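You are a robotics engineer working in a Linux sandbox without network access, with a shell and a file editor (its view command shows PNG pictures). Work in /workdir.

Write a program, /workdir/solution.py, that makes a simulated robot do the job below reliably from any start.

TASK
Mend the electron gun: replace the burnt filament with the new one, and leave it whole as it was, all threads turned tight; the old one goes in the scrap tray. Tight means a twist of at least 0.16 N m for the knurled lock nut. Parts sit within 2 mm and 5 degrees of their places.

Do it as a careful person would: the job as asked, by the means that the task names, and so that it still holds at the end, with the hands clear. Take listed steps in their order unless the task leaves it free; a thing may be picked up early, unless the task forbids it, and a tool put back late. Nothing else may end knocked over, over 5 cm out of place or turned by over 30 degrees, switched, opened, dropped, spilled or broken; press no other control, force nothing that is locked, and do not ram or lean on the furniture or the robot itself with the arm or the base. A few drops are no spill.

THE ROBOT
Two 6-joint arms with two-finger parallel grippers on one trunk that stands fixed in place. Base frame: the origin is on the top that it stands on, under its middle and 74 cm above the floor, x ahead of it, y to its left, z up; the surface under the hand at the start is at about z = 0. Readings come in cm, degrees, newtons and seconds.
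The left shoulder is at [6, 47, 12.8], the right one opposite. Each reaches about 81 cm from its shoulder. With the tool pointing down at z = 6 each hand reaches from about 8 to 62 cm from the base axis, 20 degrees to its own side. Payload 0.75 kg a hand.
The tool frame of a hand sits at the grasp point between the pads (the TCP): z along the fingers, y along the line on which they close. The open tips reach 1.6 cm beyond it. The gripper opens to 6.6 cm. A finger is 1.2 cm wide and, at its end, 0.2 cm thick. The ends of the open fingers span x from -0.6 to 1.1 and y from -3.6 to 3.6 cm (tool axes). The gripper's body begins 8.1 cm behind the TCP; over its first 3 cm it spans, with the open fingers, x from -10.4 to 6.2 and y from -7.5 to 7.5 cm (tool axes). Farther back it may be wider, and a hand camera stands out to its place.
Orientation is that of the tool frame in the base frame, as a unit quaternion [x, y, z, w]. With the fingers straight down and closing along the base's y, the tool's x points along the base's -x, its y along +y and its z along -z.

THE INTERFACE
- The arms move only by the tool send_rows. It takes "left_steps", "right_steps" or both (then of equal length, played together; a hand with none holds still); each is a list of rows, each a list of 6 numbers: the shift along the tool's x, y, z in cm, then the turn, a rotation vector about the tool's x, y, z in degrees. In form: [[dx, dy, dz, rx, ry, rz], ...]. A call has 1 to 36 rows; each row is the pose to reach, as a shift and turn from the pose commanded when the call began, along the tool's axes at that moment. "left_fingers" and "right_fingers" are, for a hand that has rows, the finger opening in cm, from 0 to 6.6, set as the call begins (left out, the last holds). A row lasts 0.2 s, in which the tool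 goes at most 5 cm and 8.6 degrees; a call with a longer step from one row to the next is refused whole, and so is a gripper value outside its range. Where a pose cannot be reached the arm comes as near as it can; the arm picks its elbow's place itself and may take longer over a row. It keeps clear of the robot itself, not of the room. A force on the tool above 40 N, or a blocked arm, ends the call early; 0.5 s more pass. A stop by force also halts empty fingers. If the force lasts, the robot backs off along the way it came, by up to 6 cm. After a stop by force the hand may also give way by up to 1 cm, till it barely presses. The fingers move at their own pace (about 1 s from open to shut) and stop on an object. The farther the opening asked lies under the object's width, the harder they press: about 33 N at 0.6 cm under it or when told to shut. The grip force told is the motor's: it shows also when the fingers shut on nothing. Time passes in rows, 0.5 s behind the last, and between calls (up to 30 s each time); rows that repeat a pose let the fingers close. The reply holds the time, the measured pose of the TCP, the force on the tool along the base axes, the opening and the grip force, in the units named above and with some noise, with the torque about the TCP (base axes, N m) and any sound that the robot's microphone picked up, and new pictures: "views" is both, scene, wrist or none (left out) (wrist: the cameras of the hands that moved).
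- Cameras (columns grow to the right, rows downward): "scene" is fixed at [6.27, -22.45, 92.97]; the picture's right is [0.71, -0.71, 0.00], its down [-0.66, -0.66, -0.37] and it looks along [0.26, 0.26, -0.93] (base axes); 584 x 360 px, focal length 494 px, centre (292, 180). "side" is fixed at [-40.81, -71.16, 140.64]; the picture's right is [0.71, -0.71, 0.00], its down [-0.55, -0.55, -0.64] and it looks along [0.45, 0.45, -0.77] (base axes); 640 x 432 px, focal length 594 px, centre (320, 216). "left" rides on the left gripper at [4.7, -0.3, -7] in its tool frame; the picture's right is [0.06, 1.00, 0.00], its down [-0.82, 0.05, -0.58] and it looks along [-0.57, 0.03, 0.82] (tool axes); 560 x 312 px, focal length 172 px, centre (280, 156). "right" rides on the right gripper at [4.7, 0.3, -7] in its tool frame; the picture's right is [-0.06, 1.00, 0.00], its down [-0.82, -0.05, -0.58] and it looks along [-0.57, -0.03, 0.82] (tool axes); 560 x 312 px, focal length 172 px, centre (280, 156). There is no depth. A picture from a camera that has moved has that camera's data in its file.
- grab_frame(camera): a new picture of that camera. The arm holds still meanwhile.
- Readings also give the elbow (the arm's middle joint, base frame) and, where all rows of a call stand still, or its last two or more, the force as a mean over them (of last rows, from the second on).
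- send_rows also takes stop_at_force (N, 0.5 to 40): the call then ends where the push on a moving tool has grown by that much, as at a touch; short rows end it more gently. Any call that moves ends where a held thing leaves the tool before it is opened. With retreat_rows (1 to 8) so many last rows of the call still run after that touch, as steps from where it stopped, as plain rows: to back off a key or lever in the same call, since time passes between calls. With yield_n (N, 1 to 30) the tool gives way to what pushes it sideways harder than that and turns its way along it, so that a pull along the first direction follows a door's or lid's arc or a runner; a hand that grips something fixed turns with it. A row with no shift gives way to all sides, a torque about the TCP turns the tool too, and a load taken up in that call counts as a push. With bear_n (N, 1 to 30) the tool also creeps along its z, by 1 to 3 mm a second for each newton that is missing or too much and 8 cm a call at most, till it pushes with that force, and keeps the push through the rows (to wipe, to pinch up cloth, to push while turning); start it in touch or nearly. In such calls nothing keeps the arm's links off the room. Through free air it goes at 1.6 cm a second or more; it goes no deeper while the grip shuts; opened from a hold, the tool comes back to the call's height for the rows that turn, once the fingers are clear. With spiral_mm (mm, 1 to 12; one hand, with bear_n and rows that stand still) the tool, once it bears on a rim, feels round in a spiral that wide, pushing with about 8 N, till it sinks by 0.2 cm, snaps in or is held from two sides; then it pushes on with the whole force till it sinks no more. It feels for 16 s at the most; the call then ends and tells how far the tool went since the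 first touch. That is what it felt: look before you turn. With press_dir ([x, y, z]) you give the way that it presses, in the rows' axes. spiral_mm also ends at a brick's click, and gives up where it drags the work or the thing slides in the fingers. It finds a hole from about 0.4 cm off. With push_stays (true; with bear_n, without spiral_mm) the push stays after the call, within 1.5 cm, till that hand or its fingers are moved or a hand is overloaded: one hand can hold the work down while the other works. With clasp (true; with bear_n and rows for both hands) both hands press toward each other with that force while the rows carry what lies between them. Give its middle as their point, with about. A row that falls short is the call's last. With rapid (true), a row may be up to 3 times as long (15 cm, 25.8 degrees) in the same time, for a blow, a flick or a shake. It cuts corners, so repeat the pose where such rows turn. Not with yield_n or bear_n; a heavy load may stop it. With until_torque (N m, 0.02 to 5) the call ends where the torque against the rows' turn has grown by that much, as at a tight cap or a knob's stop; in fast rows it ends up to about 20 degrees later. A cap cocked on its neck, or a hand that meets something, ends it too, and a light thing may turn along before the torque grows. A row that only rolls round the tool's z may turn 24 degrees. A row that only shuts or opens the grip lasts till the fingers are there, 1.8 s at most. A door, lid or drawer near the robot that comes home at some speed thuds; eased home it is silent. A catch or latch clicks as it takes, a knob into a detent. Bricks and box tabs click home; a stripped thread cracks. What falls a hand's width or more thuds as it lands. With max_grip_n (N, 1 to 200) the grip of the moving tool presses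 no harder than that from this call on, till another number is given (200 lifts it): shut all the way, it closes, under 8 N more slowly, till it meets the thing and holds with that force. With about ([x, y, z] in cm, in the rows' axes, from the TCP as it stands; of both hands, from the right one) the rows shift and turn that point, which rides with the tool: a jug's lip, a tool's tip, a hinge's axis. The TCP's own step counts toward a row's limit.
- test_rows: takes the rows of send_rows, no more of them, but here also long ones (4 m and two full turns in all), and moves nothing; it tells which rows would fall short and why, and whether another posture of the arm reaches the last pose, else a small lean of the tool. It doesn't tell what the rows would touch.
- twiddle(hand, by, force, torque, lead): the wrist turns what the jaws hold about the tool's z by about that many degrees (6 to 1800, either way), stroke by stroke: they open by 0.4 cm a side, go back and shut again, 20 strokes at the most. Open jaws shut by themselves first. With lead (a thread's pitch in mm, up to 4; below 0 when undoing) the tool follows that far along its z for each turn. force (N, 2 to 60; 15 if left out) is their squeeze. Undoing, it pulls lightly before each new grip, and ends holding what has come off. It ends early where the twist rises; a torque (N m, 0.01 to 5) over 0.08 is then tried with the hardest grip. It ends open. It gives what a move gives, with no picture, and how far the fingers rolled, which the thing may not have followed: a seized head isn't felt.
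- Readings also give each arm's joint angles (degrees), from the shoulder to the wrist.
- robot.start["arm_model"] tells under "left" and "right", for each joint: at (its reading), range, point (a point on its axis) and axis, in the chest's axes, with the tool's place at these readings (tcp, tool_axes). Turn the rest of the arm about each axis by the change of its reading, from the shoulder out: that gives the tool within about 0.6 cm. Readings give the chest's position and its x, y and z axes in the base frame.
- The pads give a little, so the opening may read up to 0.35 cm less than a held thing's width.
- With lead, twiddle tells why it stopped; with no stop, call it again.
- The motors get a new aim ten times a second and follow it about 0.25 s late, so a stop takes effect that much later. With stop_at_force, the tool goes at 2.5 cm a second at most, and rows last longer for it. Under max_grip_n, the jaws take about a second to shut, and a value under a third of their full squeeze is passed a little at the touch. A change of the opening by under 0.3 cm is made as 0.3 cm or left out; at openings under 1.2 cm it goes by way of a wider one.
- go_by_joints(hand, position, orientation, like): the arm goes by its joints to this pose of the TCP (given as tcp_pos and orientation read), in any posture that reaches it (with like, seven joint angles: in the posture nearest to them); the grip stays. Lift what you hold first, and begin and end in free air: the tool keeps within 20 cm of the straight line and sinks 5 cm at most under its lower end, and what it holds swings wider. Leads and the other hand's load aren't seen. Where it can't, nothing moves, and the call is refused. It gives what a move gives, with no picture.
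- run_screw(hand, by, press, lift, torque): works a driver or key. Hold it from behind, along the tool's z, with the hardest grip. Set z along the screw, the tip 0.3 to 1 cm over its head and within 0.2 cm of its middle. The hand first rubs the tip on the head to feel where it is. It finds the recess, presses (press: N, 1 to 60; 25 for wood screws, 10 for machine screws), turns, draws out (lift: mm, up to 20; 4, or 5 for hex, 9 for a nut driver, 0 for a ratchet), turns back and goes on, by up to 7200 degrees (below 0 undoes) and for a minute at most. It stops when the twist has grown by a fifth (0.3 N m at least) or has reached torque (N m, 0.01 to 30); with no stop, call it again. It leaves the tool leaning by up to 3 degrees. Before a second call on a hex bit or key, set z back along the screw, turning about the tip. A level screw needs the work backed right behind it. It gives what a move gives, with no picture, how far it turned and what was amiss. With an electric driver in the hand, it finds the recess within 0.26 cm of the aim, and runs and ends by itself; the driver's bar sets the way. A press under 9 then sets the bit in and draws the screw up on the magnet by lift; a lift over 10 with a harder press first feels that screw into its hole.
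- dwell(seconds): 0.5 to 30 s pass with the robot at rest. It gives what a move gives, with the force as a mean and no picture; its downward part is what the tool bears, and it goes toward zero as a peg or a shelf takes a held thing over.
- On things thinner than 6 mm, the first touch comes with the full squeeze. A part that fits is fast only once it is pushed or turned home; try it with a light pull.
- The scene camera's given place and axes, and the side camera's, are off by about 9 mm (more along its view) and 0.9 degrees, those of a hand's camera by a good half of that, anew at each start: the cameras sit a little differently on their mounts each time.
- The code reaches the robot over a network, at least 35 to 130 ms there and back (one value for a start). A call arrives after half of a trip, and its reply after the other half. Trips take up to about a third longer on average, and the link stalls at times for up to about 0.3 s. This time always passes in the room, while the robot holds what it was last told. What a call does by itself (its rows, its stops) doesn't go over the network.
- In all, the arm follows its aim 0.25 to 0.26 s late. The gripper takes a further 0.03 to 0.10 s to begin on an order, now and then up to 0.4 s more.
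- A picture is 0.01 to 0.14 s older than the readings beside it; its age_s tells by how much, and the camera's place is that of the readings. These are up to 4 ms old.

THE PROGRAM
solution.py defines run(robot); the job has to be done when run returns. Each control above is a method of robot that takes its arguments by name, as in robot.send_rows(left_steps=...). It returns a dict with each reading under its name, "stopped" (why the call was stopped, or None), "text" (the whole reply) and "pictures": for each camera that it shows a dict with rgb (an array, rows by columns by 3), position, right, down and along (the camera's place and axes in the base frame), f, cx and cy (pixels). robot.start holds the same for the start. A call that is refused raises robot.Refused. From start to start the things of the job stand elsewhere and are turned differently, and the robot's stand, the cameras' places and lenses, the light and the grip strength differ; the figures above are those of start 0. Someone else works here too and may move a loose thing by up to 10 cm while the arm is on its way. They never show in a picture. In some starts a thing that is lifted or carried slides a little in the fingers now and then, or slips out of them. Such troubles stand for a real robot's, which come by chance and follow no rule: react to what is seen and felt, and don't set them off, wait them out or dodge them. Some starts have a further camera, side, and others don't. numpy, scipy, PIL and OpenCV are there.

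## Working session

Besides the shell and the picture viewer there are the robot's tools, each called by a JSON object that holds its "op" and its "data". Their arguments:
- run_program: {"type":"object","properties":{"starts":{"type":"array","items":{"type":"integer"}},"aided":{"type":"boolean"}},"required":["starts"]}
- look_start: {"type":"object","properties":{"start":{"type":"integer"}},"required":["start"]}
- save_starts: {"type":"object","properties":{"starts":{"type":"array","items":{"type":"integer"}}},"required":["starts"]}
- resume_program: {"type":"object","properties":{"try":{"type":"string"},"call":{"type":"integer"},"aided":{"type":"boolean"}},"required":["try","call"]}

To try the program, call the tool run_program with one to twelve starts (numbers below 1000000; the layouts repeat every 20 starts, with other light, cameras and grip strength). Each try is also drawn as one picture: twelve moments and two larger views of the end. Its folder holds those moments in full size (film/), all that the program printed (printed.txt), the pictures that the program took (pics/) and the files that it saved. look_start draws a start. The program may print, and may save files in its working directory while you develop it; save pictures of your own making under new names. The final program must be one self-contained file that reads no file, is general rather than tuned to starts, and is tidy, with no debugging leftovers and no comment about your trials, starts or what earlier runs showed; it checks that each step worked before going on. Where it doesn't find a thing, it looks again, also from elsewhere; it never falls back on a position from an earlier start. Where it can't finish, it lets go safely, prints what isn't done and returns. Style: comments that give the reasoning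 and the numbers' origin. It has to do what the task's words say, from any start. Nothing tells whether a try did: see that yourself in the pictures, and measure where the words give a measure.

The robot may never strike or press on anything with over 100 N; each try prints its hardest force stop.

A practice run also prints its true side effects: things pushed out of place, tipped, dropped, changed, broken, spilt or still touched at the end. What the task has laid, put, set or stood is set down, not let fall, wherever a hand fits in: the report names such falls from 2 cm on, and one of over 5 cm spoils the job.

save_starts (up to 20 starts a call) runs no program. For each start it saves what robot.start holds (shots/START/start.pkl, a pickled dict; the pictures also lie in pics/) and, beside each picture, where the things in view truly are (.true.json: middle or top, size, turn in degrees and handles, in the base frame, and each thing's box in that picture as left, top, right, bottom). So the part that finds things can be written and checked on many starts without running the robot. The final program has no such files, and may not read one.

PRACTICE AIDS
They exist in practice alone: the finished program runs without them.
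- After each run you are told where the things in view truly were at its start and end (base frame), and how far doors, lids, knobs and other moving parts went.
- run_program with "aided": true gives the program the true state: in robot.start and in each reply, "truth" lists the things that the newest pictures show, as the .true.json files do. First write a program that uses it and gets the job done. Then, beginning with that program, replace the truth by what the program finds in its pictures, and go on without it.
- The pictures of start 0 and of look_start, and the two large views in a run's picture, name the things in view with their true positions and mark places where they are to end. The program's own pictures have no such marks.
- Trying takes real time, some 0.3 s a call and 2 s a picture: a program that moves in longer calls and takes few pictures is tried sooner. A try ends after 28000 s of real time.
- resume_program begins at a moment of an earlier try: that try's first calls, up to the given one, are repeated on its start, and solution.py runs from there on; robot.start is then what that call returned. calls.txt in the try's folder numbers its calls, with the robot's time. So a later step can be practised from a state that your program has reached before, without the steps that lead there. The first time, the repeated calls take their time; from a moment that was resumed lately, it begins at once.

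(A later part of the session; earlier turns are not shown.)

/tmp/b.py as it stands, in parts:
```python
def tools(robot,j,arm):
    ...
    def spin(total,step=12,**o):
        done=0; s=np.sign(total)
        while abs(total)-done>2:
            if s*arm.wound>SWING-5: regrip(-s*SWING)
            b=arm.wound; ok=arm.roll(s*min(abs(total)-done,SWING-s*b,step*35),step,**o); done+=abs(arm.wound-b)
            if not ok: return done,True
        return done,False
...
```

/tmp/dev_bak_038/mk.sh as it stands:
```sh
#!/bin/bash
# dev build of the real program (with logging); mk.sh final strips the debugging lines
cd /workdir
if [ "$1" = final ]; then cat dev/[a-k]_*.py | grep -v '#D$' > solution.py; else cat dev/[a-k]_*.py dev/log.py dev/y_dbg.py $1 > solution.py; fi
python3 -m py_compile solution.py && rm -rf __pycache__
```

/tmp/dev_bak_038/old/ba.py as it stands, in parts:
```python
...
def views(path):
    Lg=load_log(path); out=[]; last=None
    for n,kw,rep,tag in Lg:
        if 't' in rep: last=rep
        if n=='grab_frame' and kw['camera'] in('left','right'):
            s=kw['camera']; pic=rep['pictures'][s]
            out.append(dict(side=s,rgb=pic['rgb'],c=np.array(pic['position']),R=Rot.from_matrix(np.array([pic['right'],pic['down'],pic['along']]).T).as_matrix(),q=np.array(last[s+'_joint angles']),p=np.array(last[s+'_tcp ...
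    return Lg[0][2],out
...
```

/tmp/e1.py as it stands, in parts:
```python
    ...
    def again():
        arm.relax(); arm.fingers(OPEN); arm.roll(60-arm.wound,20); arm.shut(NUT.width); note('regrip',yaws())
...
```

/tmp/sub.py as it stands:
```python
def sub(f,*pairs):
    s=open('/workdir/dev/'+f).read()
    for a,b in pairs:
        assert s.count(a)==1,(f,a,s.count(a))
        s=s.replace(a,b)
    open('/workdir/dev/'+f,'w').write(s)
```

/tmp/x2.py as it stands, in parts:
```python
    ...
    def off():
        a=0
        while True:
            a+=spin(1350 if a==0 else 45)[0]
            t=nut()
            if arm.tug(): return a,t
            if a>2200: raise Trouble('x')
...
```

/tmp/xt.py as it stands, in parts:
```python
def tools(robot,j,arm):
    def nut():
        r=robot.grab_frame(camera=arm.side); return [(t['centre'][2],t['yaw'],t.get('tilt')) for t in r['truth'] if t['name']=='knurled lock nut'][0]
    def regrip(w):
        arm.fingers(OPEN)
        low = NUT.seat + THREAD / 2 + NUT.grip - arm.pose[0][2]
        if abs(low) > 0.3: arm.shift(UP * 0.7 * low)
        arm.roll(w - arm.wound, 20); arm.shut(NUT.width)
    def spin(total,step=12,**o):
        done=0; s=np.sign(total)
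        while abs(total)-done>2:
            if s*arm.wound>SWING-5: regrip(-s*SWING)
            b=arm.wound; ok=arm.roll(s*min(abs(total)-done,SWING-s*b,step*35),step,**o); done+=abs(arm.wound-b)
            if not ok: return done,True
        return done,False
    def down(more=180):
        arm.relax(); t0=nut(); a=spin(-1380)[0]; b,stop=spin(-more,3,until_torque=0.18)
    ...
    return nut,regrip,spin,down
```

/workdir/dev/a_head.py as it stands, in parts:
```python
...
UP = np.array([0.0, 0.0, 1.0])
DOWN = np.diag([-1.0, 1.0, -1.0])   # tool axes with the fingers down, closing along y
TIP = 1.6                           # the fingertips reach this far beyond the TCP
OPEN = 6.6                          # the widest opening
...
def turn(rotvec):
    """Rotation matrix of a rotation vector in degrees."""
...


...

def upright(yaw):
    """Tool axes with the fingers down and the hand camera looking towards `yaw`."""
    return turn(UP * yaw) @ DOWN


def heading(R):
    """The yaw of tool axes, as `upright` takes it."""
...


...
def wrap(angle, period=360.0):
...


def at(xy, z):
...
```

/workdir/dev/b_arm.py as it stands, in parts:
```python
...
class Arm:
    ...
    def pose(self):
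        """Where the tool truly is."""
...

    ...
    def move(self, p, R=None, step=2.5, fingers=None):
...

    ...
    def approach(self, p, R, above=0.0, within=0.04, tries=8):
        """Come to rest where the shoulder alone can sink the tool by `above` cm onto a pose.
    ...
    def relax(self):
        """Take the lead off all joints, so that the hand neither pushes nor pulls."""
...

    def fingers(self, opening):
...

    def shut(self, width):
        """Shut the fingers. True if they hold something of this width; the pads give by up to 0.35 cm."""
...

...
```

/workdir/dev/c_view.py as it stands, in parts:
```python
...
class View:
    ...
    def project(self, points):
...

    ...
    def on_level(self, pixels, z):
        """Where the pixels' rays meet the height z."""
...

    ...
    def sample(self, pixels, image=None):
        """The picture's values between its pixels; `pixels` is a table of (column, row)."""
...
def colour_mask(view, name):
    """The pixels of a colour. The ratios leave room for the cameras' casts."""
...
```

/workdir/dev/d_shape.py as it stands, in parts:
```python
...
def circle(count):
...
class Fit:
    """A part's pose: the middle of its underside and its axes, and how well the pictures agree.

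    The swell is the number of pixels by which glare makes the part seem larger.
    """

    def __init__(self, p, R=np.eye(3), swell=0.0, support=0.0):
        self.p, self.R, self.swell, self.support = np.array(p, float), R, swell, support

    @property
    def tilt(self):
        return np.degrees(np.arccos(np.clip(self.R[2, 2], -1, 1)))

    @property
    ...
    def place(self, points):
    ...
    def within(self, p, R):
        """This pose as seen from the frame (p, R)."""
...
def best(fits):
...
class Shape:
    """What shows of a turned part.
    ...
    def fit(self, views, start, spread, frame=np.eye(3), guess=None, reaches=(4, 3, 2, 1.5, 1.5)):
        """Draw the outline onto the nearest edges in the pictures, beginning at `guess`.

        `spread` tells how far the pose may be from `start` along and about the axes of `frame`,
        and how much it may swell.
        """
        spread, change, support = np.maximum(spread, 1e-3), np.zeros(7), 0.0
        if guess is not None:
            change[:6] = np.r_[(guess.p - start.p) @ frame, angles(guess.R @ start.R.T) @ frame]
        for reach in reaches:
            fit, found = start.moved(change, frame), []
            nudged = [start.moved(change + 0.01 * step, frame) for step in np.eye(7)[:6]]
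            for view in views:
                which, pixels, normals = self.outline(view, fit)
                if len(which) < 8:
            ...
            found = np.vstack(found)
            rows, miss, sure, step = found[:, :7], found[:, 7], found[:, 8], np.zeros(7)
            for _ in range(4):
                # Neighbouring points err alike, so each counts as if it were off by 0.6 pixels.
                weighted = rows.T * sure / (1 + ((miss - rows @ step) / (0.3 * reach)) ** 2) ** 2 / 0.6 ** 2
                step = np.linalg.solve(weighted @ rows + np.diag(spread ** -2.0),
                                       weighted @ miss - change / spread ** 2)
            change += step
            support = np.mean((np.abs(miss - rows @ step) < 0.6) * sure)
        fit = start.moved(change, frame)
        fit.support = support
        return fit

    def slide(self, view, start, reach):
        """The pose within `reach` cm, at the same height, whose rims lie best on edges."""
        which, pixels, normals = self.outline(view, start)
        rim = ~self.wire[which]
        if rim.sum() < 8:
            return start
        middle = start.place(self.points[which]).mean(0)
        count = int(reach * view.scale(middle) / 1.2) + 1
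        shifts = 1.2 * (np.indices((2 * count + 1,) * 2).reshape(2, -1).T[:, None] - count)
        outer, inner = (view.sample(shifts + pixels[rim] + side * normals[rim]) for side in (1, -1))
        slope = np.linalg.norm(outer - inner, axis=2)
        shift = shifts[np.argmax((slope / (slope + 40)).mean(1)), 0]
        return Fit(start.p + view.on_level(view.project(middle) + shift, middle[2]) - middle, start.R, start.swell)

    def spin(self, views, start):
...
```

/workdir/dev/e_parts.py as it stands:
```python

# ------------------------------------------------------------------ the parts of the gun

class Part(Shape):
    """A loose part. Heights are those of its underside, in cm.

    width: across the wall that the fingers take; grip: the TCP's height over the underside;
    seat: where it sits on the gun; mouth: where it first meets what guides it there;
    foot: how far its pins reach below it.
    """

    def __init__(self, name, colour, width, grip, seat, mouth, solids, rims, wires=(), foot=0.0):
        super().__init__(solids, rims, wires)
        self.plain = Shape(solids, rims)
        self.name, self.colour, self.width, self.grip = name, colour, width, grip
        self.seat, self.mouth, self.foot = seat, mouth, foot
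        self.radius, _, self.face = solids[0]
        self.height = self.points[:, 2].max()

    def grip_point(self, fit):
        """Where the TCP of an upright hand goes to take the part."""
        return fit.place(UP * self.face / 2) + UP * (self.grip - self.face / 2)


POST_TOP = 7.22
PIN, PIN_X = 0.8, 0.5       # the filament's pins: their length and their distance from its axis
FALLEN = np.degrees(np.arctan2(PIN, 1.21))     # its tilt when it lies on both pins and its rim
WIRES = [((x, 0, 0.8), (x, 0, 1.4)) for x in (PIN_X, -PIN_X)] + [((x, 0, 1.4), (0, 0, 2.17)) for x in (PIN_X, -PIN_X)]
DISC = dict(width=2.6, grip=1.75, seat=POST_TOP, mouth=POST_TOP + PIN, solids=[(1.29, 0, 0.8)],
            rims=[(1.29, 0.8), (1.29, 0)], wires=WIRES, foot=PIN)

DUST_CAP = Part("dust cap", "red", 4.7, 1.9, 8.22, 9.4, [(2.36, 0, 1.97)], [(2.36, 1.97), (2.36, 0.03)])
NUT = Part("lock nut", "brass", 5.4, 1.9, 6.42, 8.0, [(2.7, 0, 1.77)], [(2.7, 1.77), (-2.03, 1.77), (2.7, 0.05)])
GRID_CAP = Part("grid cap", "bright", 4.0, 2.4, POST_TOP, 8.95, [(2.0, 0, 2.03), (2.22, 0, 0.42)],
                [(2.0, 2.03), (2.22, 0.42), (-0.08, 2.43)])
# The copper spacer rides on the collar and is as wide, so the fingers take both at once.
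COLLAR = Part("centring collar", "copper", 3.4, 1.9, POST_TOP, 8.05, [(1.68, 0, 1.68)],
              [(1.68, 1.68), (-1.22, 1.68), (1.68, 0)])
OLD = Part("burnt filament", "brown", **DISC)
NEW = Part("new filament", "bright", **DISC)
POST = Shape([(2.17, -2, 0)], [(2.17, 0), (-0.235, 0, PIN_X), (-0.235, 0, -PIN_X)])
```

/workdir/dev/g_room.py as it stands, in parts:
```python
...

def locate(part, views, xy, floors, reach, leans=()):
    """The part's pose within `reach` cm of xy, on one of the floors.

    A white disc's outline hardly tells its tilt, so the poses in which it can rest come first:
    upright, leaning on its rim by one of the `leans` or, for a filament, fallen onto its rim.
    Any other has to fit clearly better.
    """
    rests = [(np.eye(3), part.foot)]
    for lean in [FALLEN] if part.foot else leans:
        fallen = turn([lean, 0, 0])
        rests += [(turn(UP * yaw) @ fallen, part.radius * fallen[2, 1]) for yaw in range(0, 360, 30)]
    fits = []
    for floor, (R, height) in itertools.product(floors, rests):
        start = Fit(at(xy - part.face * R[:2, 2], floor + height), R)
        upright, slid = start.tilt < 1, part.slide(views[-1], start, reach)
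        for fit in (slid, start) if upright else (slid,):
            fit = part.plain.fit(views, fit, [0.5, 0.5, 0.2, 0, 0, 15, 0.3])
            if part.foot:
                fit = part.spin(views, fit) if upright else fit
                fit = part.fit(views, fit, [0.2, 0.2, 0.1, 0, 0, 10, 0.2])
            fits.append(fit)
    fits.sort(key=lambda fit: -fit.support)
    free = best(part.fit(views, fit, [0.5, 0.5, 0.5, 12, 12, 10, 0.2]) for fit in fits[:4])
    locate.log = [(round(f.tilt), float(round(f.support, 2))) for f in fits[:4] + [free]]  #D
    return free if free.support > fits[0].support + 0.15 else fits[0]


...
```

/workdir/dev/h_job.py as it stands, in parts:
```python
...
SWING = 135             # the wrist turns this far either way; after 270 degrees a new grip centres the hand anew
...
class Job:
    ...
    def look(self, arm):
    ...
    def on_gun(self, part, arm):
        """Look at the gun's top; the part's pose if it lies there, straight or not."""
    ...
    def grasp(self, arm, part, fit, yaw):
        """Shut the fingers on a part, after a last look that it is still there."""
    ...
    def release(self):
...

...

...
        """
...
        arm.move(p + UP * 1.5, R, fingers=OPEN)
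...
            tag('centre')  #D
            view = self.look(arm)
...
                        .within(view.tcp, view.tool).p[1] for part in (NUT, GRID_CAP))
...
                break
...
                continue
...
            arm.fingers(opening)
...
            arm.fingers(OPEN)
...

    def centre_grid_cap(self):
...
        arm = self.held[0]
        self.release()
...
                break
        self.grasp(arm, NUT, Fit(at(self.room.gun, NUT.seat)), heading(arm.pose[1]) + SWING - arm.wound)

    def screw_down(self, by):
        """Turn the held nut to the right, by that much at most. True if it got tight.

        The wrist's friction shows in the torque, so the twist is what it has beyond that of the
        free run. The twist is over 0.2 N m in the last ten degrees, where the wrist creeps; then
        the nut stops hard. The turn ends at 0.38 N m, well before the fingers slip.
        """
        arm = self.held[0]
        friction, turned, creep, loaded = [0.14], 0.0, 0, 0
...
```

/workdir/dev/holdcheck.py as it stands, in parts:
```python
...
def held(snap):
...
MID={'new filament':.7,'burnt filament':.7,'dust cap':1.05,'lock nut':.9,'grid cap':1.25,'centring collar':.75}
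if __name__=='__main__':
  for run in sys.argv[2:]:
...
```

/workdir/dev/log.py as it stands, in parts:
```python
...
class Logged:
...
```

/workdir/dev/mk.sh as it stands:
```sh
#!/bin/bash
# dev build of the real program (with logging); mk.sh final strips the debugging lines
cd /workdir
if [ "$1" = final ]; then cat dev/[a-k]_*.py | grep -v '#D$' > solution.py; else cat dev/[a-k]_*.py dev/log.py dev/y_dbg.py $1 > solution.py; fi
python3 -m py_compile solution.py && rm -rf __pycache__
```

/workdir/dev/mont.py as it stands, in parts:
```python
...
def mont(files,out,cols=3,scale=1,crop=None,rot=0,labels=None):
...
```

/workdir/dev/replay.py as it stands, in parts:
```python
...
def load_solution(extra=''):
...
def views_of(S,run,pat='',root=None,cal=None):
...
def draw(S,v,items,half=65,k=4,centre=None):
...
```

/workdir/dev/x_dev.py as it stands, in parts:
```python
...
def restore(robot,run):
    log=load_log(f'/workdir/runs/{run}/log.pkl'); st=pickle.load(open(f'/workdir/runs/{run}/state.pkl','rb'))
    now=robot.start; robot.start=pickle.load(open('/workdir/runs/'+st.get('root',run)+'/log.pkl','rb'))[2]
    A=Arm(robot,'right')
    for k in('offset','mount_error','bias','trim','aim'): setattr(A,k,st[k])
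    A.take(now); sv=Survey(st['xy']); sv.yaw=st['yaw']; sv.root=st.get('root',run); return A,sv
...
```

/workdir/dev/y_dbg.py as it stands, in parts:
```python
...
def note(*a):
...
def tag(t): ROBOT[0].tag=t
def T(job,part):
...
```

View /tmp/m.png

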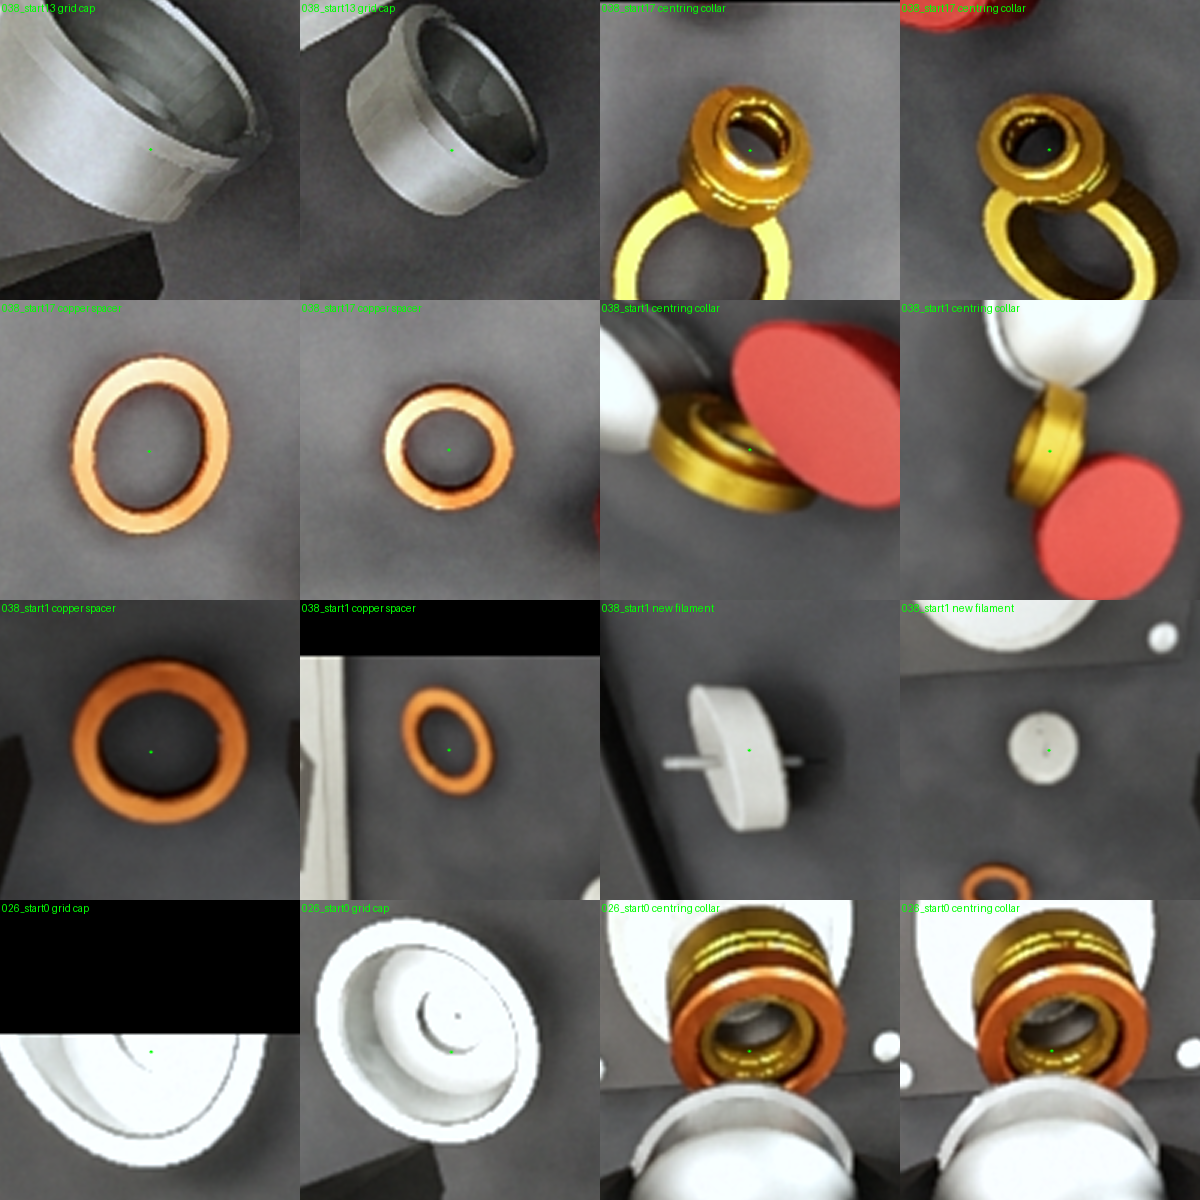

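View /workdir/start0/pics/000_side.png

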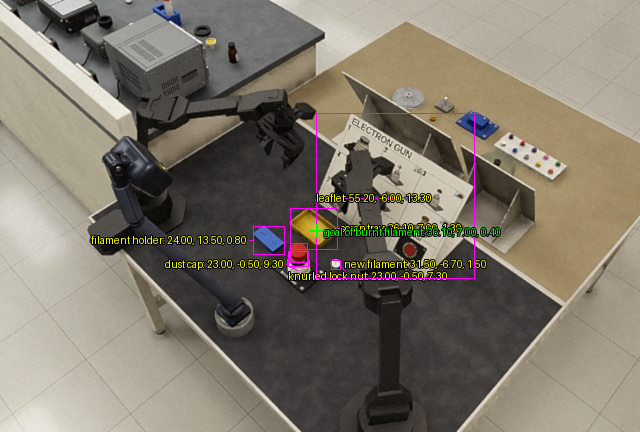

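```bash
cd /workdir; cp -r dev /tmp/dev_bak_038; cat > /tmp/ed1.py <<'E'
import sys; sys.path.insert(0,'/tmp')
from sub import sub
s=open('/workdir/dev/h_job.py').read()
a=s.index('    def centre_grid_cap(self):'); b=s.index('    def screw_down(self, by):')
new='''    def nudge_grid_cap(self, arm, R):
        """Push the grid cap into the nut's middle along the line of the fingers. False if it was there.

        The arm cannot be set finer than half a millimetre, but the fingers can. So the hand stands
        still, 2.5 mm to one side, and the nearer finger comes in by what the cap is still off.
        """
        p = at(self.room.gun, GRID_CAP.seat + GRID_CAP.face - 0.45 + TIP)
        arm.move(p + UP * 1.5, R, fingers=OPEN)
        opening, pushed = None, False
        for _ in range(16):
            tag('centre')  #D
            view = self.look(arm)
            nut, cap = (part.fit([view], Fit(at(p, part.seat)), [0.3, 0.3, 0.05, 0, 0, 0, 0.3])
                        .within(view.tcp, view.tool).p[1] for part in (NUT, GRID_CAP))
            side = np.sign(cap - nut)
            note('  centre %.0f' % heading(R), 'hand', 10 * nut, 'z', view.tcp[2] - p[2], 'cap', 10 * (cap - nut), opening)  #D
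            if abs(cap - nut) < 0.012:
                break
            if side * nut < 0.1 or abs(view.tcp[2] - p[2]) > 0.3:
                arm.approach(p - 0.25 * side * R[:, 1], R, within=0.1, tries=3)
                opening = None
                continue
            # The first time, the pad stays 0.8 mm short, which is what its place is known to.
            opening = (opening or GRID_CAP.width + 2 * (side * cap + 0.08)) - 2 * max(abs(cap - nut), 0.02)
            arm.fingers(opening)
            note('      w', opening, arm.width)  #D
            arm.fingers(OPEN)
            pushed = True
        return pushed

    def centre_grid_cap(self):
        """Let go of the nut, centre the grid cap in it, and take the nut again."""
        arm = self.held[0]
        self.release()
        for count, yaw in enumerate((90, 0, 90, 0)):
            if not self.nudge_grid_cap(arm, upright(yaw)) and count:
                break
        self.grasp(arm, NUT, Fit(at(self.room.gun, NUT.seat)), heading(arm.pose[1]) + SWING - arm.wound)

'''
open('/workdir/dev/h_job.py','w').write(s[:a]+new+s[b:])
E
python3 /tmp/ed1.py
cat > /tmp/e11.py <<'E'
def run(robot):
    robot=Logged(robot); robot.g=open('/dev/null','wb'); robot.snap=lambda:None
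    j=Job(robot); arm=j.right; nut,regrip,spin,down=tools(robot,j,arm); P=j.persist
    rng=np.random.default_rng(int(abs(robot.start['right_tcp_pos'][0])*1e4+abs(robot.start['left_tcp_pos'][1])*100))
    def pos():
        r=robot.grab_frame(camera='right'); t={t['name']:t for t in r['truth']}
        return 1400+wrap(-90-t['knurled lock nut']['yaw']-1400)
    def take(w=-100):
        j.grasp(arm,NUT,Fit(at(j.room.gun,NUT.seat)),heading(arm.pose[1])+w-arm.wound); arm.relax()
    def side():
        j.release(); R=upright(0); p=at(j.room.gun,10.25)
        arm.move(p+UP*1.5,R,fingers=5.4); arm.approach(p,R,tries=2); arm.shut(4.0); arm.relax(); p=arm.pose[0]
        a=rng.uniform(0,7); arm.move(p+0.3*np.array([np.cos(a),np.sin(a),0]),R,step=0.3)
        arm.fingers(OPEN); arm.move(p+UP*1.5); P(take)
    P(j.calibrate); P(j.remove,DUST_CAP)
    j.on_gun(NUT,arm); P(take)
    try:
        pushed=True
        while robot.n<380:
            at_=pos()
            if not pushed: side()
            spin(at_-1270,12)
            n=robot.n; j.centre_grid_cap(); n=robot.n-n; r1=j.screw_down(260); note('RESULT','R1' if r1 else 'R2',n,'%.0f'%pos())
            pushed=not r1
        j.release()
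    except Trouble as t:
        note('RESULT ended',t)
E
cat /tmp/xt.py /tmp/e11.py > /tmp/b.py; dev/mk.sh /tmp/b.py
```

```text
(no output)
```

{"op": "run_program", "data": {"starts": [3,15,4,9], "aided": true}}

```text
start 3: the program ran to its end; ended at 841 s after 423 calls; force stops 0; side effects: none; picture: runs/039_start3/film.png
truly, at the start (base frame, cm): new filament middle [15.7, -0.7, 1.3], turned 89.0 degrees; dust cap middle [23.0, -0.5, 9.3], turned -90.0 degrees; knurled lock nut middle [23.0, -0.5, 7.3], turned -90.0 degrees; scrap top [35.0, 17.4, 0.4], turned -90.0 degrees; scrap tray middle [35.0, 17.4, 1.3], turned -90.0 degrees; filament holder middle [25.3, 17.7, 0.8], turned -109.0 degrees; leaflet middle [53.5, 2.8, 13.3], turned -96.0 degrees
truly, at the end (base frame, cm): new filament middle [15.7, -0.7, 1.3], turned 89.0 degrees; grid cap middle [23.0, -0.5, 8.5], turned -85.0 degrees; dust cap middle [21.9, -13.5, 1.1], turned -91.0 degrees; knurled lock nut middle [23.0, -0.5, 7.3], turned -90.0 degrees; scrap top [35.0, 17.4, 0.4], turned -90.0 degrees; filament holder middle [25.3, 17.7, 0.8], turned -109.0 degrees; scrap tray middle [35.0, 17.4, 1.3], turned -90.0 degrees; leaflet middle [53.5, 2.8, 13.3], turned -96.0 degrees; curing box door middle [45.7, 73.9, 25.2], turned to 0.0 degrees (shut 0.0, open 110.0); curing box middle [35.1, 77.0, 24.5], turned 90.0 degrees
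truly, parts that move: curing box door turns from 0 (shut) to 110 (open) degrees: 0 at the start, 0 to 0 on the way, 0 at the end

start 15: the program ran to its end; ended at 845 s after 468 calls; force stops 0; side effects: none; picture: runs/039_start15/film.png
truly, at the start (base frame, cm): new filament middle [16.0, 13.2, 1.5], turned -139.0 degrees; dust cap middle [23.0, -0.5, 9.3], turned -90.0 degrees; knurled lock nut middle [23.0, -0.5, 7.3], turned -90.0 degrees; scrap top [34.8, 15.2, 0.4], turned -96.0 degrees; scrap tray middle [34.8, 15.2, 1.3], turned -96.0 degrees; filament holder middle [25.2, 12.6, 0.8], turned -95.0 degrees; leaflet middle [53.7, 10.4, 13.3], turned -94.0 degrees
truly, at the end (base frame, cm): new filament middle [16.0, 13.2, 1.5], turned -139.0 degrees; grid cap middle [23.0, -0.5, 8.5], turned -85.0 degrees; dust cap middle [21.9, -13.3, 1.1], turned -90.0 degrees; knurled lock nut middle [23.0, -0.5, 7.3], turned 178.0 degrees; scrap top [34.8, 15.2, 0.4], turned -96.0 degrees; filament holder middle [25.2, 12.6, 0.8], turned -95.0 degrees; scrap tray middle [34.8, 15.2, 1.3], turned -96.0 degrees; leaflet middle [53.7, 10.4, 13.3], turned -94.0 degrees; curing box door middle [45.7, 73.9, 25.2], turned to 0.0 degrees (shut 0.0, open 110.0); curing box middle [35.1, 77.0, 24.5], turned 90.0 degrees
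truly, parts that move: curing box door turns from 0 (shut) to 110 (open) degrees: 0 at the start, 0 to 0 on the way, 0 at the end

start 4: the program ran to its end; ended at 765 s after 418 calls; force stops 0; side effects: none; picture: runs/039_start4/film.png
truly, at the start (base frame, cm): new filament middle [26.8, 3.9, 1.5], turned 146.0 degrees; dust cap middle [18.0, -0.5, 9.3], turned -90.0 degrees; knurled lock nut middle [18.0, -0.5, 7.3], turned -90.0 degrees; scrap top [36.4, 17.1, 0.4], turned -108.0 degrees; leaflet middle [46.3, -14.1, 13.3], turned -82.0 degrees; filament holder middle [21.2, 16.7, 0.8], turned -91.0 degrees; scrap tray middle [36.4, 17.1, 1.3], turned -108.0 degrees
truly, at the end (base frame, cm): new filament middle [26.8, 3.9, 1.5], turned 146.0 degrees; grid cap middle [18.0, -0.5, 8.5], turned -86.0 degrees; dust cap middle [16.8, -13.6, 1.1], turned -100.0 degrees; knurled lock nut middle [18.0, -0.5, 7.3], turned -90.0 degrees; scrap top [36.4, 17.1, 0.4], turned -108.0 degrees; filament holder middle [21.2, 16.7, 0.8], turned -91.0 degrees; scrap tray middle [36.4, 17.1, 1.3], turned -108.0 degrees; leaflet middle [46.3, -14.1, 13.3], turned -82.0 degrees; curing box door middle [40.7, 73.9, 25.2], turned to 0.0 degrees (shut 0.0, open 110.0); curing box middle [30.1, 77.0, 24.5], turned 90.0 degrees
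truly, parts that move: curing box door turns from 0 (shut) to 110 (open) degrees: 0 at the start, 0 to 0 on the way, 0 at the end

start 9: the program ran to its end; ended at 697 s after 437 calls; force stops 0; side effects: none; picture: runs/039_start9/film.png
truly, at the start (base frame, cm): new filament middle [11.2, 12.9, 1.3], turned -180.0 degrees; dust cap middle [23.0, -0.5, 9.3], turned -90.0 degrees; knurled lock nut middle [23.0, -0.5, 7.3], turned -90.0 degrees; scrap top [34.8, 15.8, 0.4], turned 77.0 degrees; leaflet middle [53.2, -2.8, 13.3], turned -92.0 degrees; scrap tray middle [34.8, 15.8, 1.3], turned 77.0 degrees; filament holder middle [23.1, 20.7, 0.8], turned -106.0 degrees; curing box door middle [45.7, 73.9, 25.2], turned to 0.0 degrees (shut 0.0, open 110.0)
truly, at the end (base frame, cm): new filament middle [11.2, 12.9, 1.3], turned -180.0 degrees; grid cap middle [23.0, -0.5, 8.5], turned -88.0 degrees; dust cap middle [21.4, -13.3, 1.1], turned -90.0 degrees; knurled lock nut middle [23.0, -0.5, 7.3], turned -90.0 degrees; scrap top [34.8, 15.8, 0.4], turned 77.0 degrees; scrap tray middle [34.8, 15.8, 1.3], turned 77.0 degrees; filament holder middle [23.1, 20.7, 0.8], turned -106.0 degrees; leaflet middle [53.2, -2.8, 13.3], turned -92.0 degrees; curing box door middle [45.7, 73.9, 25.2], turned to 0.0 degrees (shut 0.0, open 110.0); curing box middle [35.1, 77.0, 24.5], turned 90.0 degrees
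truly, parts that move: curing box door turns from 0 (shut) to 110 (open) degrees: 0 at the start, 0 to 0 on the way, 0 at the end
```

```bash
cd /workdir; grep -h RESULT runs/039_*/notes.txt | cut -d: -f2 | tr '\n' ';'; echo; for s in 3 15; do grep -E '  centre|    w |RESULT' runs/039_start$s/notes.txt | sed -e 's/  */ /g' | head -42 | cut -c1-80; done
```

```text
 RESULT R1 43 1440; RESULT R1 63 1440; RESULT R1 44 1440; RESULT R2 78 1532; RESULT R1 57 1440; RESULT R1 44 1440; RESULT R1 45 1440; RESULT R1 29 1440; RESULT R1 123 1440; RESULT R1 27 1440; RESULT R1 53 1440; RESULT R1 51 1440; RESULT R1 120 1440; RESULT R1 58 1440;
150: centre 90 hand -0.01 z 1.26 cap 0.13 None
152: centre 90 hand 3.22 z 0.23 cap 0.11 None
154: centre -0 hand 0.58 z 1.36 cap 0.36 None
157: centre -0 hand 2.26 z 0.32 cap 0.45 None
160: centre -0 hand 1.80 z 0.24 cap 0.39 None
161: w 4.52 4.54
163: centre -0 hand 1.46 z -0.06 cap 0.34 4.52
164: w 4.45 4.39
166: centre -0 hand 1.60 z -0.13 cap 0.39 4.45
167: w 4.37 4.39
169: centre -0 hand 1.79 z -0.16 cap 0.41 4.37
170: w 4.29 4.32
172: centre -0 hand 1.96 z -0.16 cap -0.15 4.29
174: centre -0 hand -1.87 z -0.07 cap -0.16 None
175: w 4.53 4.50
177: centre -0 hand -0.75 z -0.21 cap -0.30 4.53
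179: centre -0 hand -2.19 z -0.02 cap -0.19 None
180: w 4.60 4.61
182: centre -0 hand -2.61 z -0.11 cap -0.13 4.60
183: w 4.56 4.61
185: centre -0 hand -2.48 z -0.15 cap -0.17 4.56
186: w 4.52 4.50
188: centre -0 hand -1.91 z -0.19 cap -0.04 4.52
190: centre 90 hand -0.10 z 1.56 cap 0.16 None
192: centre 90 hand 2.61 z 0.23 cap 0.11 None
209: RESULT R1 57 1440
238: centre 90 hand -0.21 z 1.33 cap -0.18 None
241: centre 90 hand -1.72 z -0.16 cap -0.19 None
242: w 4.50 4.46
244: centre 90 hand -2.36 z -0.20 cap -0.08 4.50
246: centre -0 hand -1.03 z 1.32 cap -0.53 None
248: centre -0 hand -1.28 z 0.02 cap -0.61 None
249: w 4.42 4.36
251: centre -0 hand -2.43 z -0.03 cap 0.47 4.42
255: centre -0 hand 2.73 z 0.01 cap 0.33 None
256: w 4.71 4.68
258: centre -0 hand 2.66 z -0.25 cap -0.36 4.71
260: centre -0 hand -2.93 z -0.02 cap -0.48 None
261: w 4.75 4.75
263: centre -0 hand -3.59 z -0.33 cap -0.01 4.75
265: centre 90 hand -1.49 z 1.35 cap 0.14 None
267: centre 90 hand 2.60 z 0.02 cap 0.04 None
146: centre 90 hand -0.10 z 1.39 cap 0.12 None
148: centre -0 hand 1.65 z 1.46 cap 0.30 None
150: centre -0 hand 2.63 z 0.13 cap 0.32 None
151: w 4.69 4.73
153: centre -0 hand 1.93 z 0.01 cap 0.31 4.69
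154: w 4.62 4.60
156: centre -0 hand 1.73 z -0.15 cap 0.29 4.62
157: w 4.57 4.60
159: centre -0 hand 1.32 z -0.23 cap 0.36 4.57
160: w 4.49 4.51
162: centre -0 hand 0.83 z -0.27 cap 0.33 4.49
164: centre -0 hand 2.40 z -0.08 cap 0.45 None
165: w 4.64 4.60
167: centre -0 hand 5.13 z -0.37 cap 0.31 4.64
169: centre -0 hand 2.51 z 0.11 cap 0.34 None
170: w 4.66 4.71
172: centre -0 hand 3.10 z -0.19 cap 0.33 4.66
173: w 4.60 4.60
175: centre -0 hand 3.29 z -0.23 cap 0.00 4.60
177: centre 90 hand 0.57 z 1.57 cap -0.04 None
191: RESULT R1 43 1440
220: centre 90 hand -1.34 z 1.45 cap 0.08 None
222: centre -0 hand 0.11 z 1.37 cap 0.38 None
224: centre -0 hand 2.79 z -0.01 cap 0.34 None
225: w 4.72 4.73
227: centre -0 hand 2.40 z -0.17 cap 0.41 4.72
228: w 4.64 4.60
230: centre -0 hand 4.31 z -0.21 cap 0.35 4.64
231: w 4.57 4.60
233: centre -0 hand 2.95 z -0.25 cap 0.31 4.57
234: w 4.50 4.51
236: centre -0 hand 3.26 z -0.27 cap -0.52 4.50
240: centre -0 hand -3.19 z 0.05 cap -0.48 None
241: w 4.80 4.80
243: centre -0 hand -2.83 z -0.28 cap -0.46 4.80
244: w 4.71 4.71
246: centre -0 hand -2.04 z -0.32 cap -0.57 4.71
248: centre -0 hand -2.23 z 0.08 cap -0.45 None
249: w 4.61 4.60
251: centre -0 hand -1.33 z -0.10 cap -0.58 4.61
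252: w 4.49 4.51
254: centre -0 hand -1.38 z -0.15 cap -0.57 4.49
```

```bash
cd /workdir
cat > /tmp/ed2.py <<'E'
import sys; sys.path.insert(0,'/tmp')
from sub import sub
sub('a_head.py',
('''def upright(yaw):
    """Tool axes with the fingers down and the hand camera looking towards `yaw`."""
    return turn(UP * yaw) @ DOWN
''','''def upright(yaw, pitch=0.0):
    """Tool axes with the hand camera looking towards `yaw`, and the fingers down or raised that way by `pitch`."""
    return turn(UP * yaw) @ DOWN @ turn([0, -pitch, 0])
'''))
sub('d_shape.py',
('''    The swell is the number of pixels by which glare makes the part seem larger.
    """
''','''    The swell is the number of pixels by which glare makes the part seem larger. The support is the
    share of its outline that lies on edges; the evidence also counts how long that outline is.
    """
'''),
('''np.array(p, float), R, swell, support
''','''np.array(p, float), R, swell, support
        self.evidence = 0.0
'''),
('''spread, change, support = np.maximum(spread, 1e-3), np.zeros(7), 0.0''','''spread, change, hits = np.maximum(spread, 1e-3), np.zeros(7), np.zeros(1)'''),
('''            support = np.mean((np.abs(miss - rows @ step) < 0.6) * sure)
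''','''            hits = (np.abs(miss - rows @ step) < 0.6) * sure
'''),
('''        fit.support = support
''','''        fit.support, fit.evidence = hits.mean(), np.sum(hits - 0.4)
'''),
('''        shift = shifts[np.argmax((slope / (slope + 40)).mean(1)), 0]
        return Fit(start.p + view.on_level(view.project(middle) + shift, middle[2]) - middle, start.R, start.swell)
''','''        score = (slope / (slope + 40)).mean(1)
        way = view.on_level(view.project(middle) + shifts[np.argmax(score), 0], middle[2]) - middle
        return Fit(start.p + way, start.R, start.swell, score.max())
'''))
open('/workdir/dev/e_parts.py','w').write('''
# ------------------------------------------------------------------ the parts of the gun

class Part(Shape):
    """A loose part. Heights are those of its underside, in cm.

    width: across the wall that the fingers take; waist: the height of that wall's middle;
    grip: the TCP's height over the underside; seat: where it sits on the gun;
    mouth: where it first meets what guides it there; foot: how far its pins reach below it.
    """

    def __init__(self, name, colour, width, grip, seat, mouth, solids, rims, wires=(), foot=0.0, waist=None):
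        super().__init__(solids, rims, wires)
        self.plain = Shape(solids, rims)
        self.name, self.colour, self.width, self.grip = name, colour, width, grip
        self.seat, self.mouth, self.foot = seat, mouth, foot
        self.radius, _, self.face = solids[0]
        self.waist = waist or self.face / 2
        self.height = self.points[:, 2].max()
        self.hull = np.vstack([self.points, [PIN_X, 0, -foot], [-PIN_X, 0, -foot]])

    def middle(self, fit):
        return fit.place(UP * self.waist)

    def span(self, fit):
        """The heights of its lowest and its highest point."""
        z = fit.place(self.hull)[:, 2]
        return z.min(), z.max()

    def resting(self, xy, floor, R):
        """The pose with these axes in which it touches a floor, with its middle over xy."""
        return Fit(at(xy - self.waist * R[:2, 2], floor - (self.hull @ R[2]).min()), R)

    def grip_point(self, fit, R=DOWN):
        """Where the TCP goes to take the part. If it has toppled, the fingertips pass its middle by 5 mm."""
        return self.middle(fit) - R[:, 2] * (self.grip - self.waist if fit.tilt < TOPPLED else TIP - 0.5)


POST_TOP = 7.22
PIN, PIN_X = 0.8, 0.5       # the filament's pins: their length and their distance from its axis
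FALLEN = np.degrees(np.arctan2(PIN, 1.21))     # its tilt when it lies on both pins and its rim
TOPPLED = 45                # beyond this tilt a part counts as lying on its side or on its head
WIRES = [((x, 0, 0.8), (x, 0, 1.4)) for x in (PIN_X, -PIN_X)] + [((x, 0, 1.4), (0, 0, 2.17)) for x in (PIN_X, -PIN_X)]
DISC = dict(width=2.6, grip=1.75, seat=POST_TOP, mouth=POST_TOP + PIN, solids=[(1.29, 0, 0.8)],
            rims=[(1.29, 0.8), (1.29, 0)], wires=WIRES, foot=PIN)

DUST_CAP = Part("dust cap", "red", 4.7, 1.9, 8.22, 9.4, [(2.36, 0, 1.97)], [(2.36, 1.97), (2.36, 0.03), (-2.17, 0)])
NUT = Part("lock nut", "brass", 5.4, 1.9, 6.42, 8.0, [(2.7, 0, 1.77)],
           [(2.7, 1.77), (-2.03, 1.77), (2.7, 0.05), (-2.3, 0)])
GRID_CAP = Part("grid cap", "bright", 4.0, 2.4, POST_TOP, 8.95, [(2.0, 0, 2.03), (2.22, 0, 0.42)],
                [(2.0, 2.03), (2.22, 0.42), (-0.08, 2.43), (2.18, 0), (-1.78, 0)], waist=1.3)
COLLAR = Part("centring collar", "brass", 3.4, 1.9, POST_TOP, 8.05, [(1.68, 0, 1.17), (1.08, 1.17, 1.5)],
              [(1.68, 1.17), (1.08, 1.5), (-0.86, 1.5), (1.68, 0), (-1.38, 0)])
SPACER = Part("copper spacer", "copper", 3.4, 1.7, 8.42, 8.75, [(1.68, 0, 0.52)],
              [(1.68, 0.52), (-1.22, 0.52), (1.68, 0), (-1.22, 0)])
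# The spacer rides on the collar and is as wide, so the fingers take both at once.
PAIR = Part("collar with its spacer", "copper", 3.4, 1.9, POST_TOP, 8.05, [(1.68, 0, 1.68)],
            [(1.68, 1.68), (-1.22, 1.68), (1.68, 0)])
OLD = Part("burnt filament", "brown", **DISC)
NEW = Part("new filament", "bright", **DISC)
POST = Shape([(2.17, -2, 0)], [(2.17, 0), (-0.235, 0, PIN_X), (-0.235, 0, -PIN_X)])
''')
s=open('/workdir/dev/g_room.py').read()
a=s.index('def locate(')
s=s[:a]+'''def locate(part, views, xy, floors, reach):
    """The pose of a part that stands within `reach` cm of xy, on one of the floors.

    A white disc's outline hardly tells its tilt, so the poses in which it can rest come first:
    upright or, for a filament, fallen onto its rim. Any other has to fit clearly better.
    """
    rests = [np.eye(3)] + [turn(UP * yaw) @ turn([FALLEN, 0, 0]) for yaw in range(0, 360, 30) if part.foot]
    fits = []
    for floor, R in itertools.product(floors, rests):
        start = part.resting(xy, floor, R)
        stands, slid = start.tilt < 1, part.slide(views[-1], start, reach)
        for fit in (slid, start) if stands else (slid,):
            fit = part.plain.fit(views, fit, [0.5, 0.5, 0.2, 0, 0, 15, 0.3])
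            if part.foot:
                fit = part.spin(views, fit) if stands else fit
                fit = part.fit(views, fit, [0.2, 0.2, 0.1, 0, 0, 10, 0.2])
            fits.append(fit)
    fits.sort(key=lambda fit: -fit.support)
    free = best(part.fit(views, fit, [0.5, 0.5, 0.5, 12, 12, 10, 0.2]) for fit in fits[:4])
    locate.log = [(round(f.tilt), float(round(f.support, 2))) for f in fits[:2] + [free]]  #D
    return free if free.support > fits[0].support + 0.15 else fits[0]


def tumbled(part, views, xy, floors, reach):
    """Fits of a part that has fallen and may lie any way up; its axis is tried in steps of about 22 degrees."""
    # The spacer is the same on its head, and it stays on the collar only while that is nearly upright.
    steepest, starts = {SPACER: 90, PAIR: 45}.get(part, 180), []
    for floor, tilt in itertools.product(floors, np.arange(22.5, steepest + 1, 22.5)):
        for yaw in np.linspace(0, 360, int(16 * np.sin(np.radians(tilt))) + 1, endpoint=False):
            start = part.resting(xy, floor, turn(UP * yaw) @ turn([tilt, 0, 0]))
            starts.append(part.plain.slide(views[-1], start, reach))
    rough = [part.plain.fit(views, start, [0.5, 0.5, 0.3, 10, 10, 10, 0.3], reaches=(4, 2))
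             for start in sorted(starts, key=lambda fit: -fit.support)[:40]]
    fits = [part.fit(views, part.spin(views, fit) if part.foot else fit, [0.3, 0.3, 0.3, 8, 8, 8, 0.2])
            for fit in sorted(rough, key=lambda fit: -fit.evidence)[:8]]
    return [fit for fit in fits if fit.tilt < steepest + 10]


def likeliest(part, views, fits, floor):
    """Of the fits that are well supported, in colour and not sunk into the floor, the one with most evidence."""
    fits = [fit for fit in fits
            if fit.support > 0.45 and part.span(fit)[0] > floor - 0.35 and has_colour(part, views, fit)]
    return max(fits, key=lambda fit: fit.evidence, default=None)


def has_colour(part, views, fit):
    """Glare can wash a colour out, so a very good fit will do instead; only the two filaments are shaped alike."""
    shares = []
    for view in views:
        face = part.face * ((view.place - part.middle(fit)) @ fit.R[:, 2] > 0)
        ring = view.project(fit.place(circle(24) * 0.88 * part.radius + UP * face))
        shares.append(view.sample(ring[None], colour_mask(view, part.colour).astype(np.uint8)).mean())
    return max(shares) > 0.4 or fit.support > 0.75 and not part.foot
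'''
open('/workdir/dev/g_room.py','w').write(s)
E
python3 /tmp/ed2.py
cat > /tmp/c7.py <<'E'
# offline test of locate/tumbled on logged examine views
import sys; sys.path.insert(0,'/workdir/dev')
from replay import *; from mont import *
import numpy as np, time, re
S=load_solution()
P={'dust cap':S.DUST_CAP,'knurled lock nut':S.NUT,'grid cap':S.GRID_CAP,'centring collar':S.COLLAR,'copper spacer':S.SPACER,'new filament':S.NEW,'burnt filament':S.OLD}
def groups(run):
    vs=views_of(S,run,''); g=[]
    for v in vs:
        if v.tag.startswith('examine') and (not g or g[-1].tag==v.tag) :
            g.append(v)
            if len(g)==3: yield g; g=[]
        else:
            if g: yield g
            g=[v] if v.tag.startswith('examine') else []
def cases(run):
    st=pickle.load(open(f'runs/{run}/state.pkl','rb')); seen=set()
    for g in groups(run):
        c=g[-1].tcp[:2]; T={t['name']:t for v in g for t in v.truth}
        for n,t in T.items():
            if n in P and t['centre'][2]<5 and np.linalg.norm(c-t['centre'][:2])<3.5 and (n,tuple(t['centre'])) not in seen:
                seen.add((n,tuple(t['centre']))); part=P[n]
                if n=='centring collar' and 'copper spacer' in T and np.linalg.norm(np.subtract(T['copper spacer']['centre'],t['centre']))<1: part=S.PAIR
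                if n=='copper spacer' and 'centring collar' in T and np.linalg.norm(np.subtract(T['centring collar']['centre'],t['centre']))<1: continue
                for v in g: v.blocks=[(S.Fit(S.at(st['xy'],0)),[(2.9,1,6.2),(2.1,1,7.15)])]
                yield part,t,g,st['xy']
if __name__=='__main__':
  ims=[];lab=[]
  for run in sys.argv[1:]:
    for part,t,g,gun in cases(run):
        t0=time.time(); xy=np.array(t['centre'][:2])+[0.5,-0.4]; fl=[0,1] if np.linalg.norm(xy-gun)<10 else [0]
        u=S.locate(part,g,xy,fl,1.5); o=S.tumbled(part,g,xy,fl,1.5); b=S.likeliest(part,g,o,0)
        f=lambda x:'None' if x is None else 't%d s%.2f e%d z%.2f'%(x.tilt,x.support,x.evidence,part.span(x)[0])
        flip=S.likeliest(part,g,[x for x in o if b and x.R[:,2]@b.R[:,2]<0.5],0)
        print(run[-7:],part.name[:12],len(g),'true',t['tilt'],'| usual',f(u),'| odd',f(b),'| 2nd',f(flip),'%.1fs'%(time.time()-t0))
        if t['tilt']>40 and b:
            for v in (g[0],g[-1]): ims.append(draw(S,v,[(part,b)],half=50,k=3)); lab.append(part.name)
  if ims: mont(ims,'/tmp/m.png',cols=4,labels=lab)
E
python3 /tmp/c7.py 038_start13 038_start17 038_start1 026_start0 038_start3 038_start15
```

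```text
start13 new filament 3 true 0 | usual t0 s0.72 e89 z-0.06 | odd t0 s0.75 e97 z0.00 | 2nd None 1.3s
start13 grid cap 2 true 97 | usual t0 s0.23 e-36 z0.01 | odd None | 2nd None 1.3s
start17 copper space 3 true 180 | usual t0 s0.84 e148 z0.02 | odd t1 s0.85 e150 z-0.02 | 2nd None 1.0s
start17 new filament 3 true 0 | usual t0 s0.77 e103 z-0.06 | odd t1 s0.80 e112 z-0.04 | 2nd t167 s0.74 e56 z-0.32 1.5s
start17 copper space 3 true 180 | usual t0 s0.86 e153 z-0.05 | odd t0 s0.88 e159 z-0.07 | 2nd None 0.8s
start17 centring col 3 true 43 | usual t0 s0.35 e-20 z-0.12 | odd t42 s0.72 e138 z-0.11 | 2nd t161 s0.51 e36 z-0.22 1.1s
start17 lock nut 3 true 0 | usual t0 s0.87 e233 z-0.11 | odd t0 s0.86 e228 z-0.14 | 2nd t167 s0.54 e74 z-0.07 1.1s
_start1 new filament 3 true 0 | usual t0 s0.79 e109 z-0.05 | odd t0 s0.83 e121 z-0.05 | 2nd None 1.4s
_start1 collar with  3 true 0 | usual t0 s0.81 e135 z-0.02 | odd t6 s0.68 e87 z-0.12 | 2nd None 0.5s
_start1 centring col 2 true 90 | usual t0 s0.29 e-31 z0.01 | odd t88 s0.76 e100 z-0.14 | 2nd None 0.6s
_start1 grid cap 2 true 0 | usual t0 s0.78 e69 z-0.04 | odd t1 s0.84 e79 z-0.04 | 2nd t174 s0.63 e48 z0.12 0.9s
_start1 burnt filame 3 true 1 | usual t0 s0.81 e107 z0.41 | odd t1 s0.81 e107 z0.39 | 2nd t175 s0.83 e70 z-0.06 1.6s
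_start1 dust cap 2 true 0 | usual t0 s0.85 e82 z0.02 | odd t176 s0.81 e121 z0.16 | 2nd t1 s0.84 e80 z0.04 0.7s
_start1 copper space 2 true 180 | usual t0 s0.82 e92 z-0.03 | odd t0 s0.82 e94 z-0.05 | 2nd None 0.7s
_start0 new filament 3 true 0 | usual t0 s0.81 e115 z-0.04 | odd t1 s0.82 e118 z-0.05 | 2nd None 1.4s
_start0 collar with  3 true 0 | usual t0 s0.93 e174 z-0.03 | odd t1 s0.84 e147 z-0.07 | 2nd None 0.4s
_start0 grid cap 3 true 0 | usual t0 s0.89 e157 z-0.04 | odd t0 s0.90 e164 z-0.07 | 2nd None 1.2s
_start0 grid cap 3 true 180 | usual t0 s0.24 e-49 z0.00 | odd t176 s0.64 e109 z0.10 | 2nd None 1.3s
_start3 new filament 3 true 33 | usual t33 s0.95 e156 z0.02 | odd t33 s0.95 e156 z0.02 | 2nd None 2.1s
_start3 collar with  3 true 0 | usual t0 s0.80 e130 z-0.09 | odd t9 s0.55 e52 z-0.24 | 2nd None 0.4s
_start3 grid cap 3 true 0 | usual t0 s0.82 e134 z-0.04 | odd t7 s0.53 e41 z-0.25 | 2nd None 1.3s
_start3 lock nut 3 true 0 | usual t0 s0.96 e265 z-0.14 | odd t0 s0.97 e270 z-0.16 | 2nd t163 s0.59 e95 z-0.11 1.3s
_start3 dust cap 3 true 0 | usual t0 s0.75 e91 z0.07 | odd t179 s0.83 e195 z0.13 | 2nd t2 s0.79 e99 z-0.00 1.0s
start15 new filament 3 true 0 | usual t0 s0.49 e25 z0.07 | odd t147 s0.69 e46 z-0.10 | 2nd t4 s0.54 e38 z0.07 1.7s
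start15 collar with  3 true 0 | usual t0 s0.90 e161 z-0.03 | odd t6 s0.67 e86 z-0.23 | 2nd None 0.5s
start15 grid cap 3 true 0 | usual t0 s0.87 e151 z-0.00 | odd None | 2nd None 1.5s
start15 lock nut 3 true 0 | usual t0 s0.90 e227 z-0.05 | odd None | 2nd None 1.7s
start15 dust cap 3 true 0 | usual t0 s0.85 e115 z0.13 | odd t178 s0.76 e162 z0.21 | 2nd None 1.1s
```

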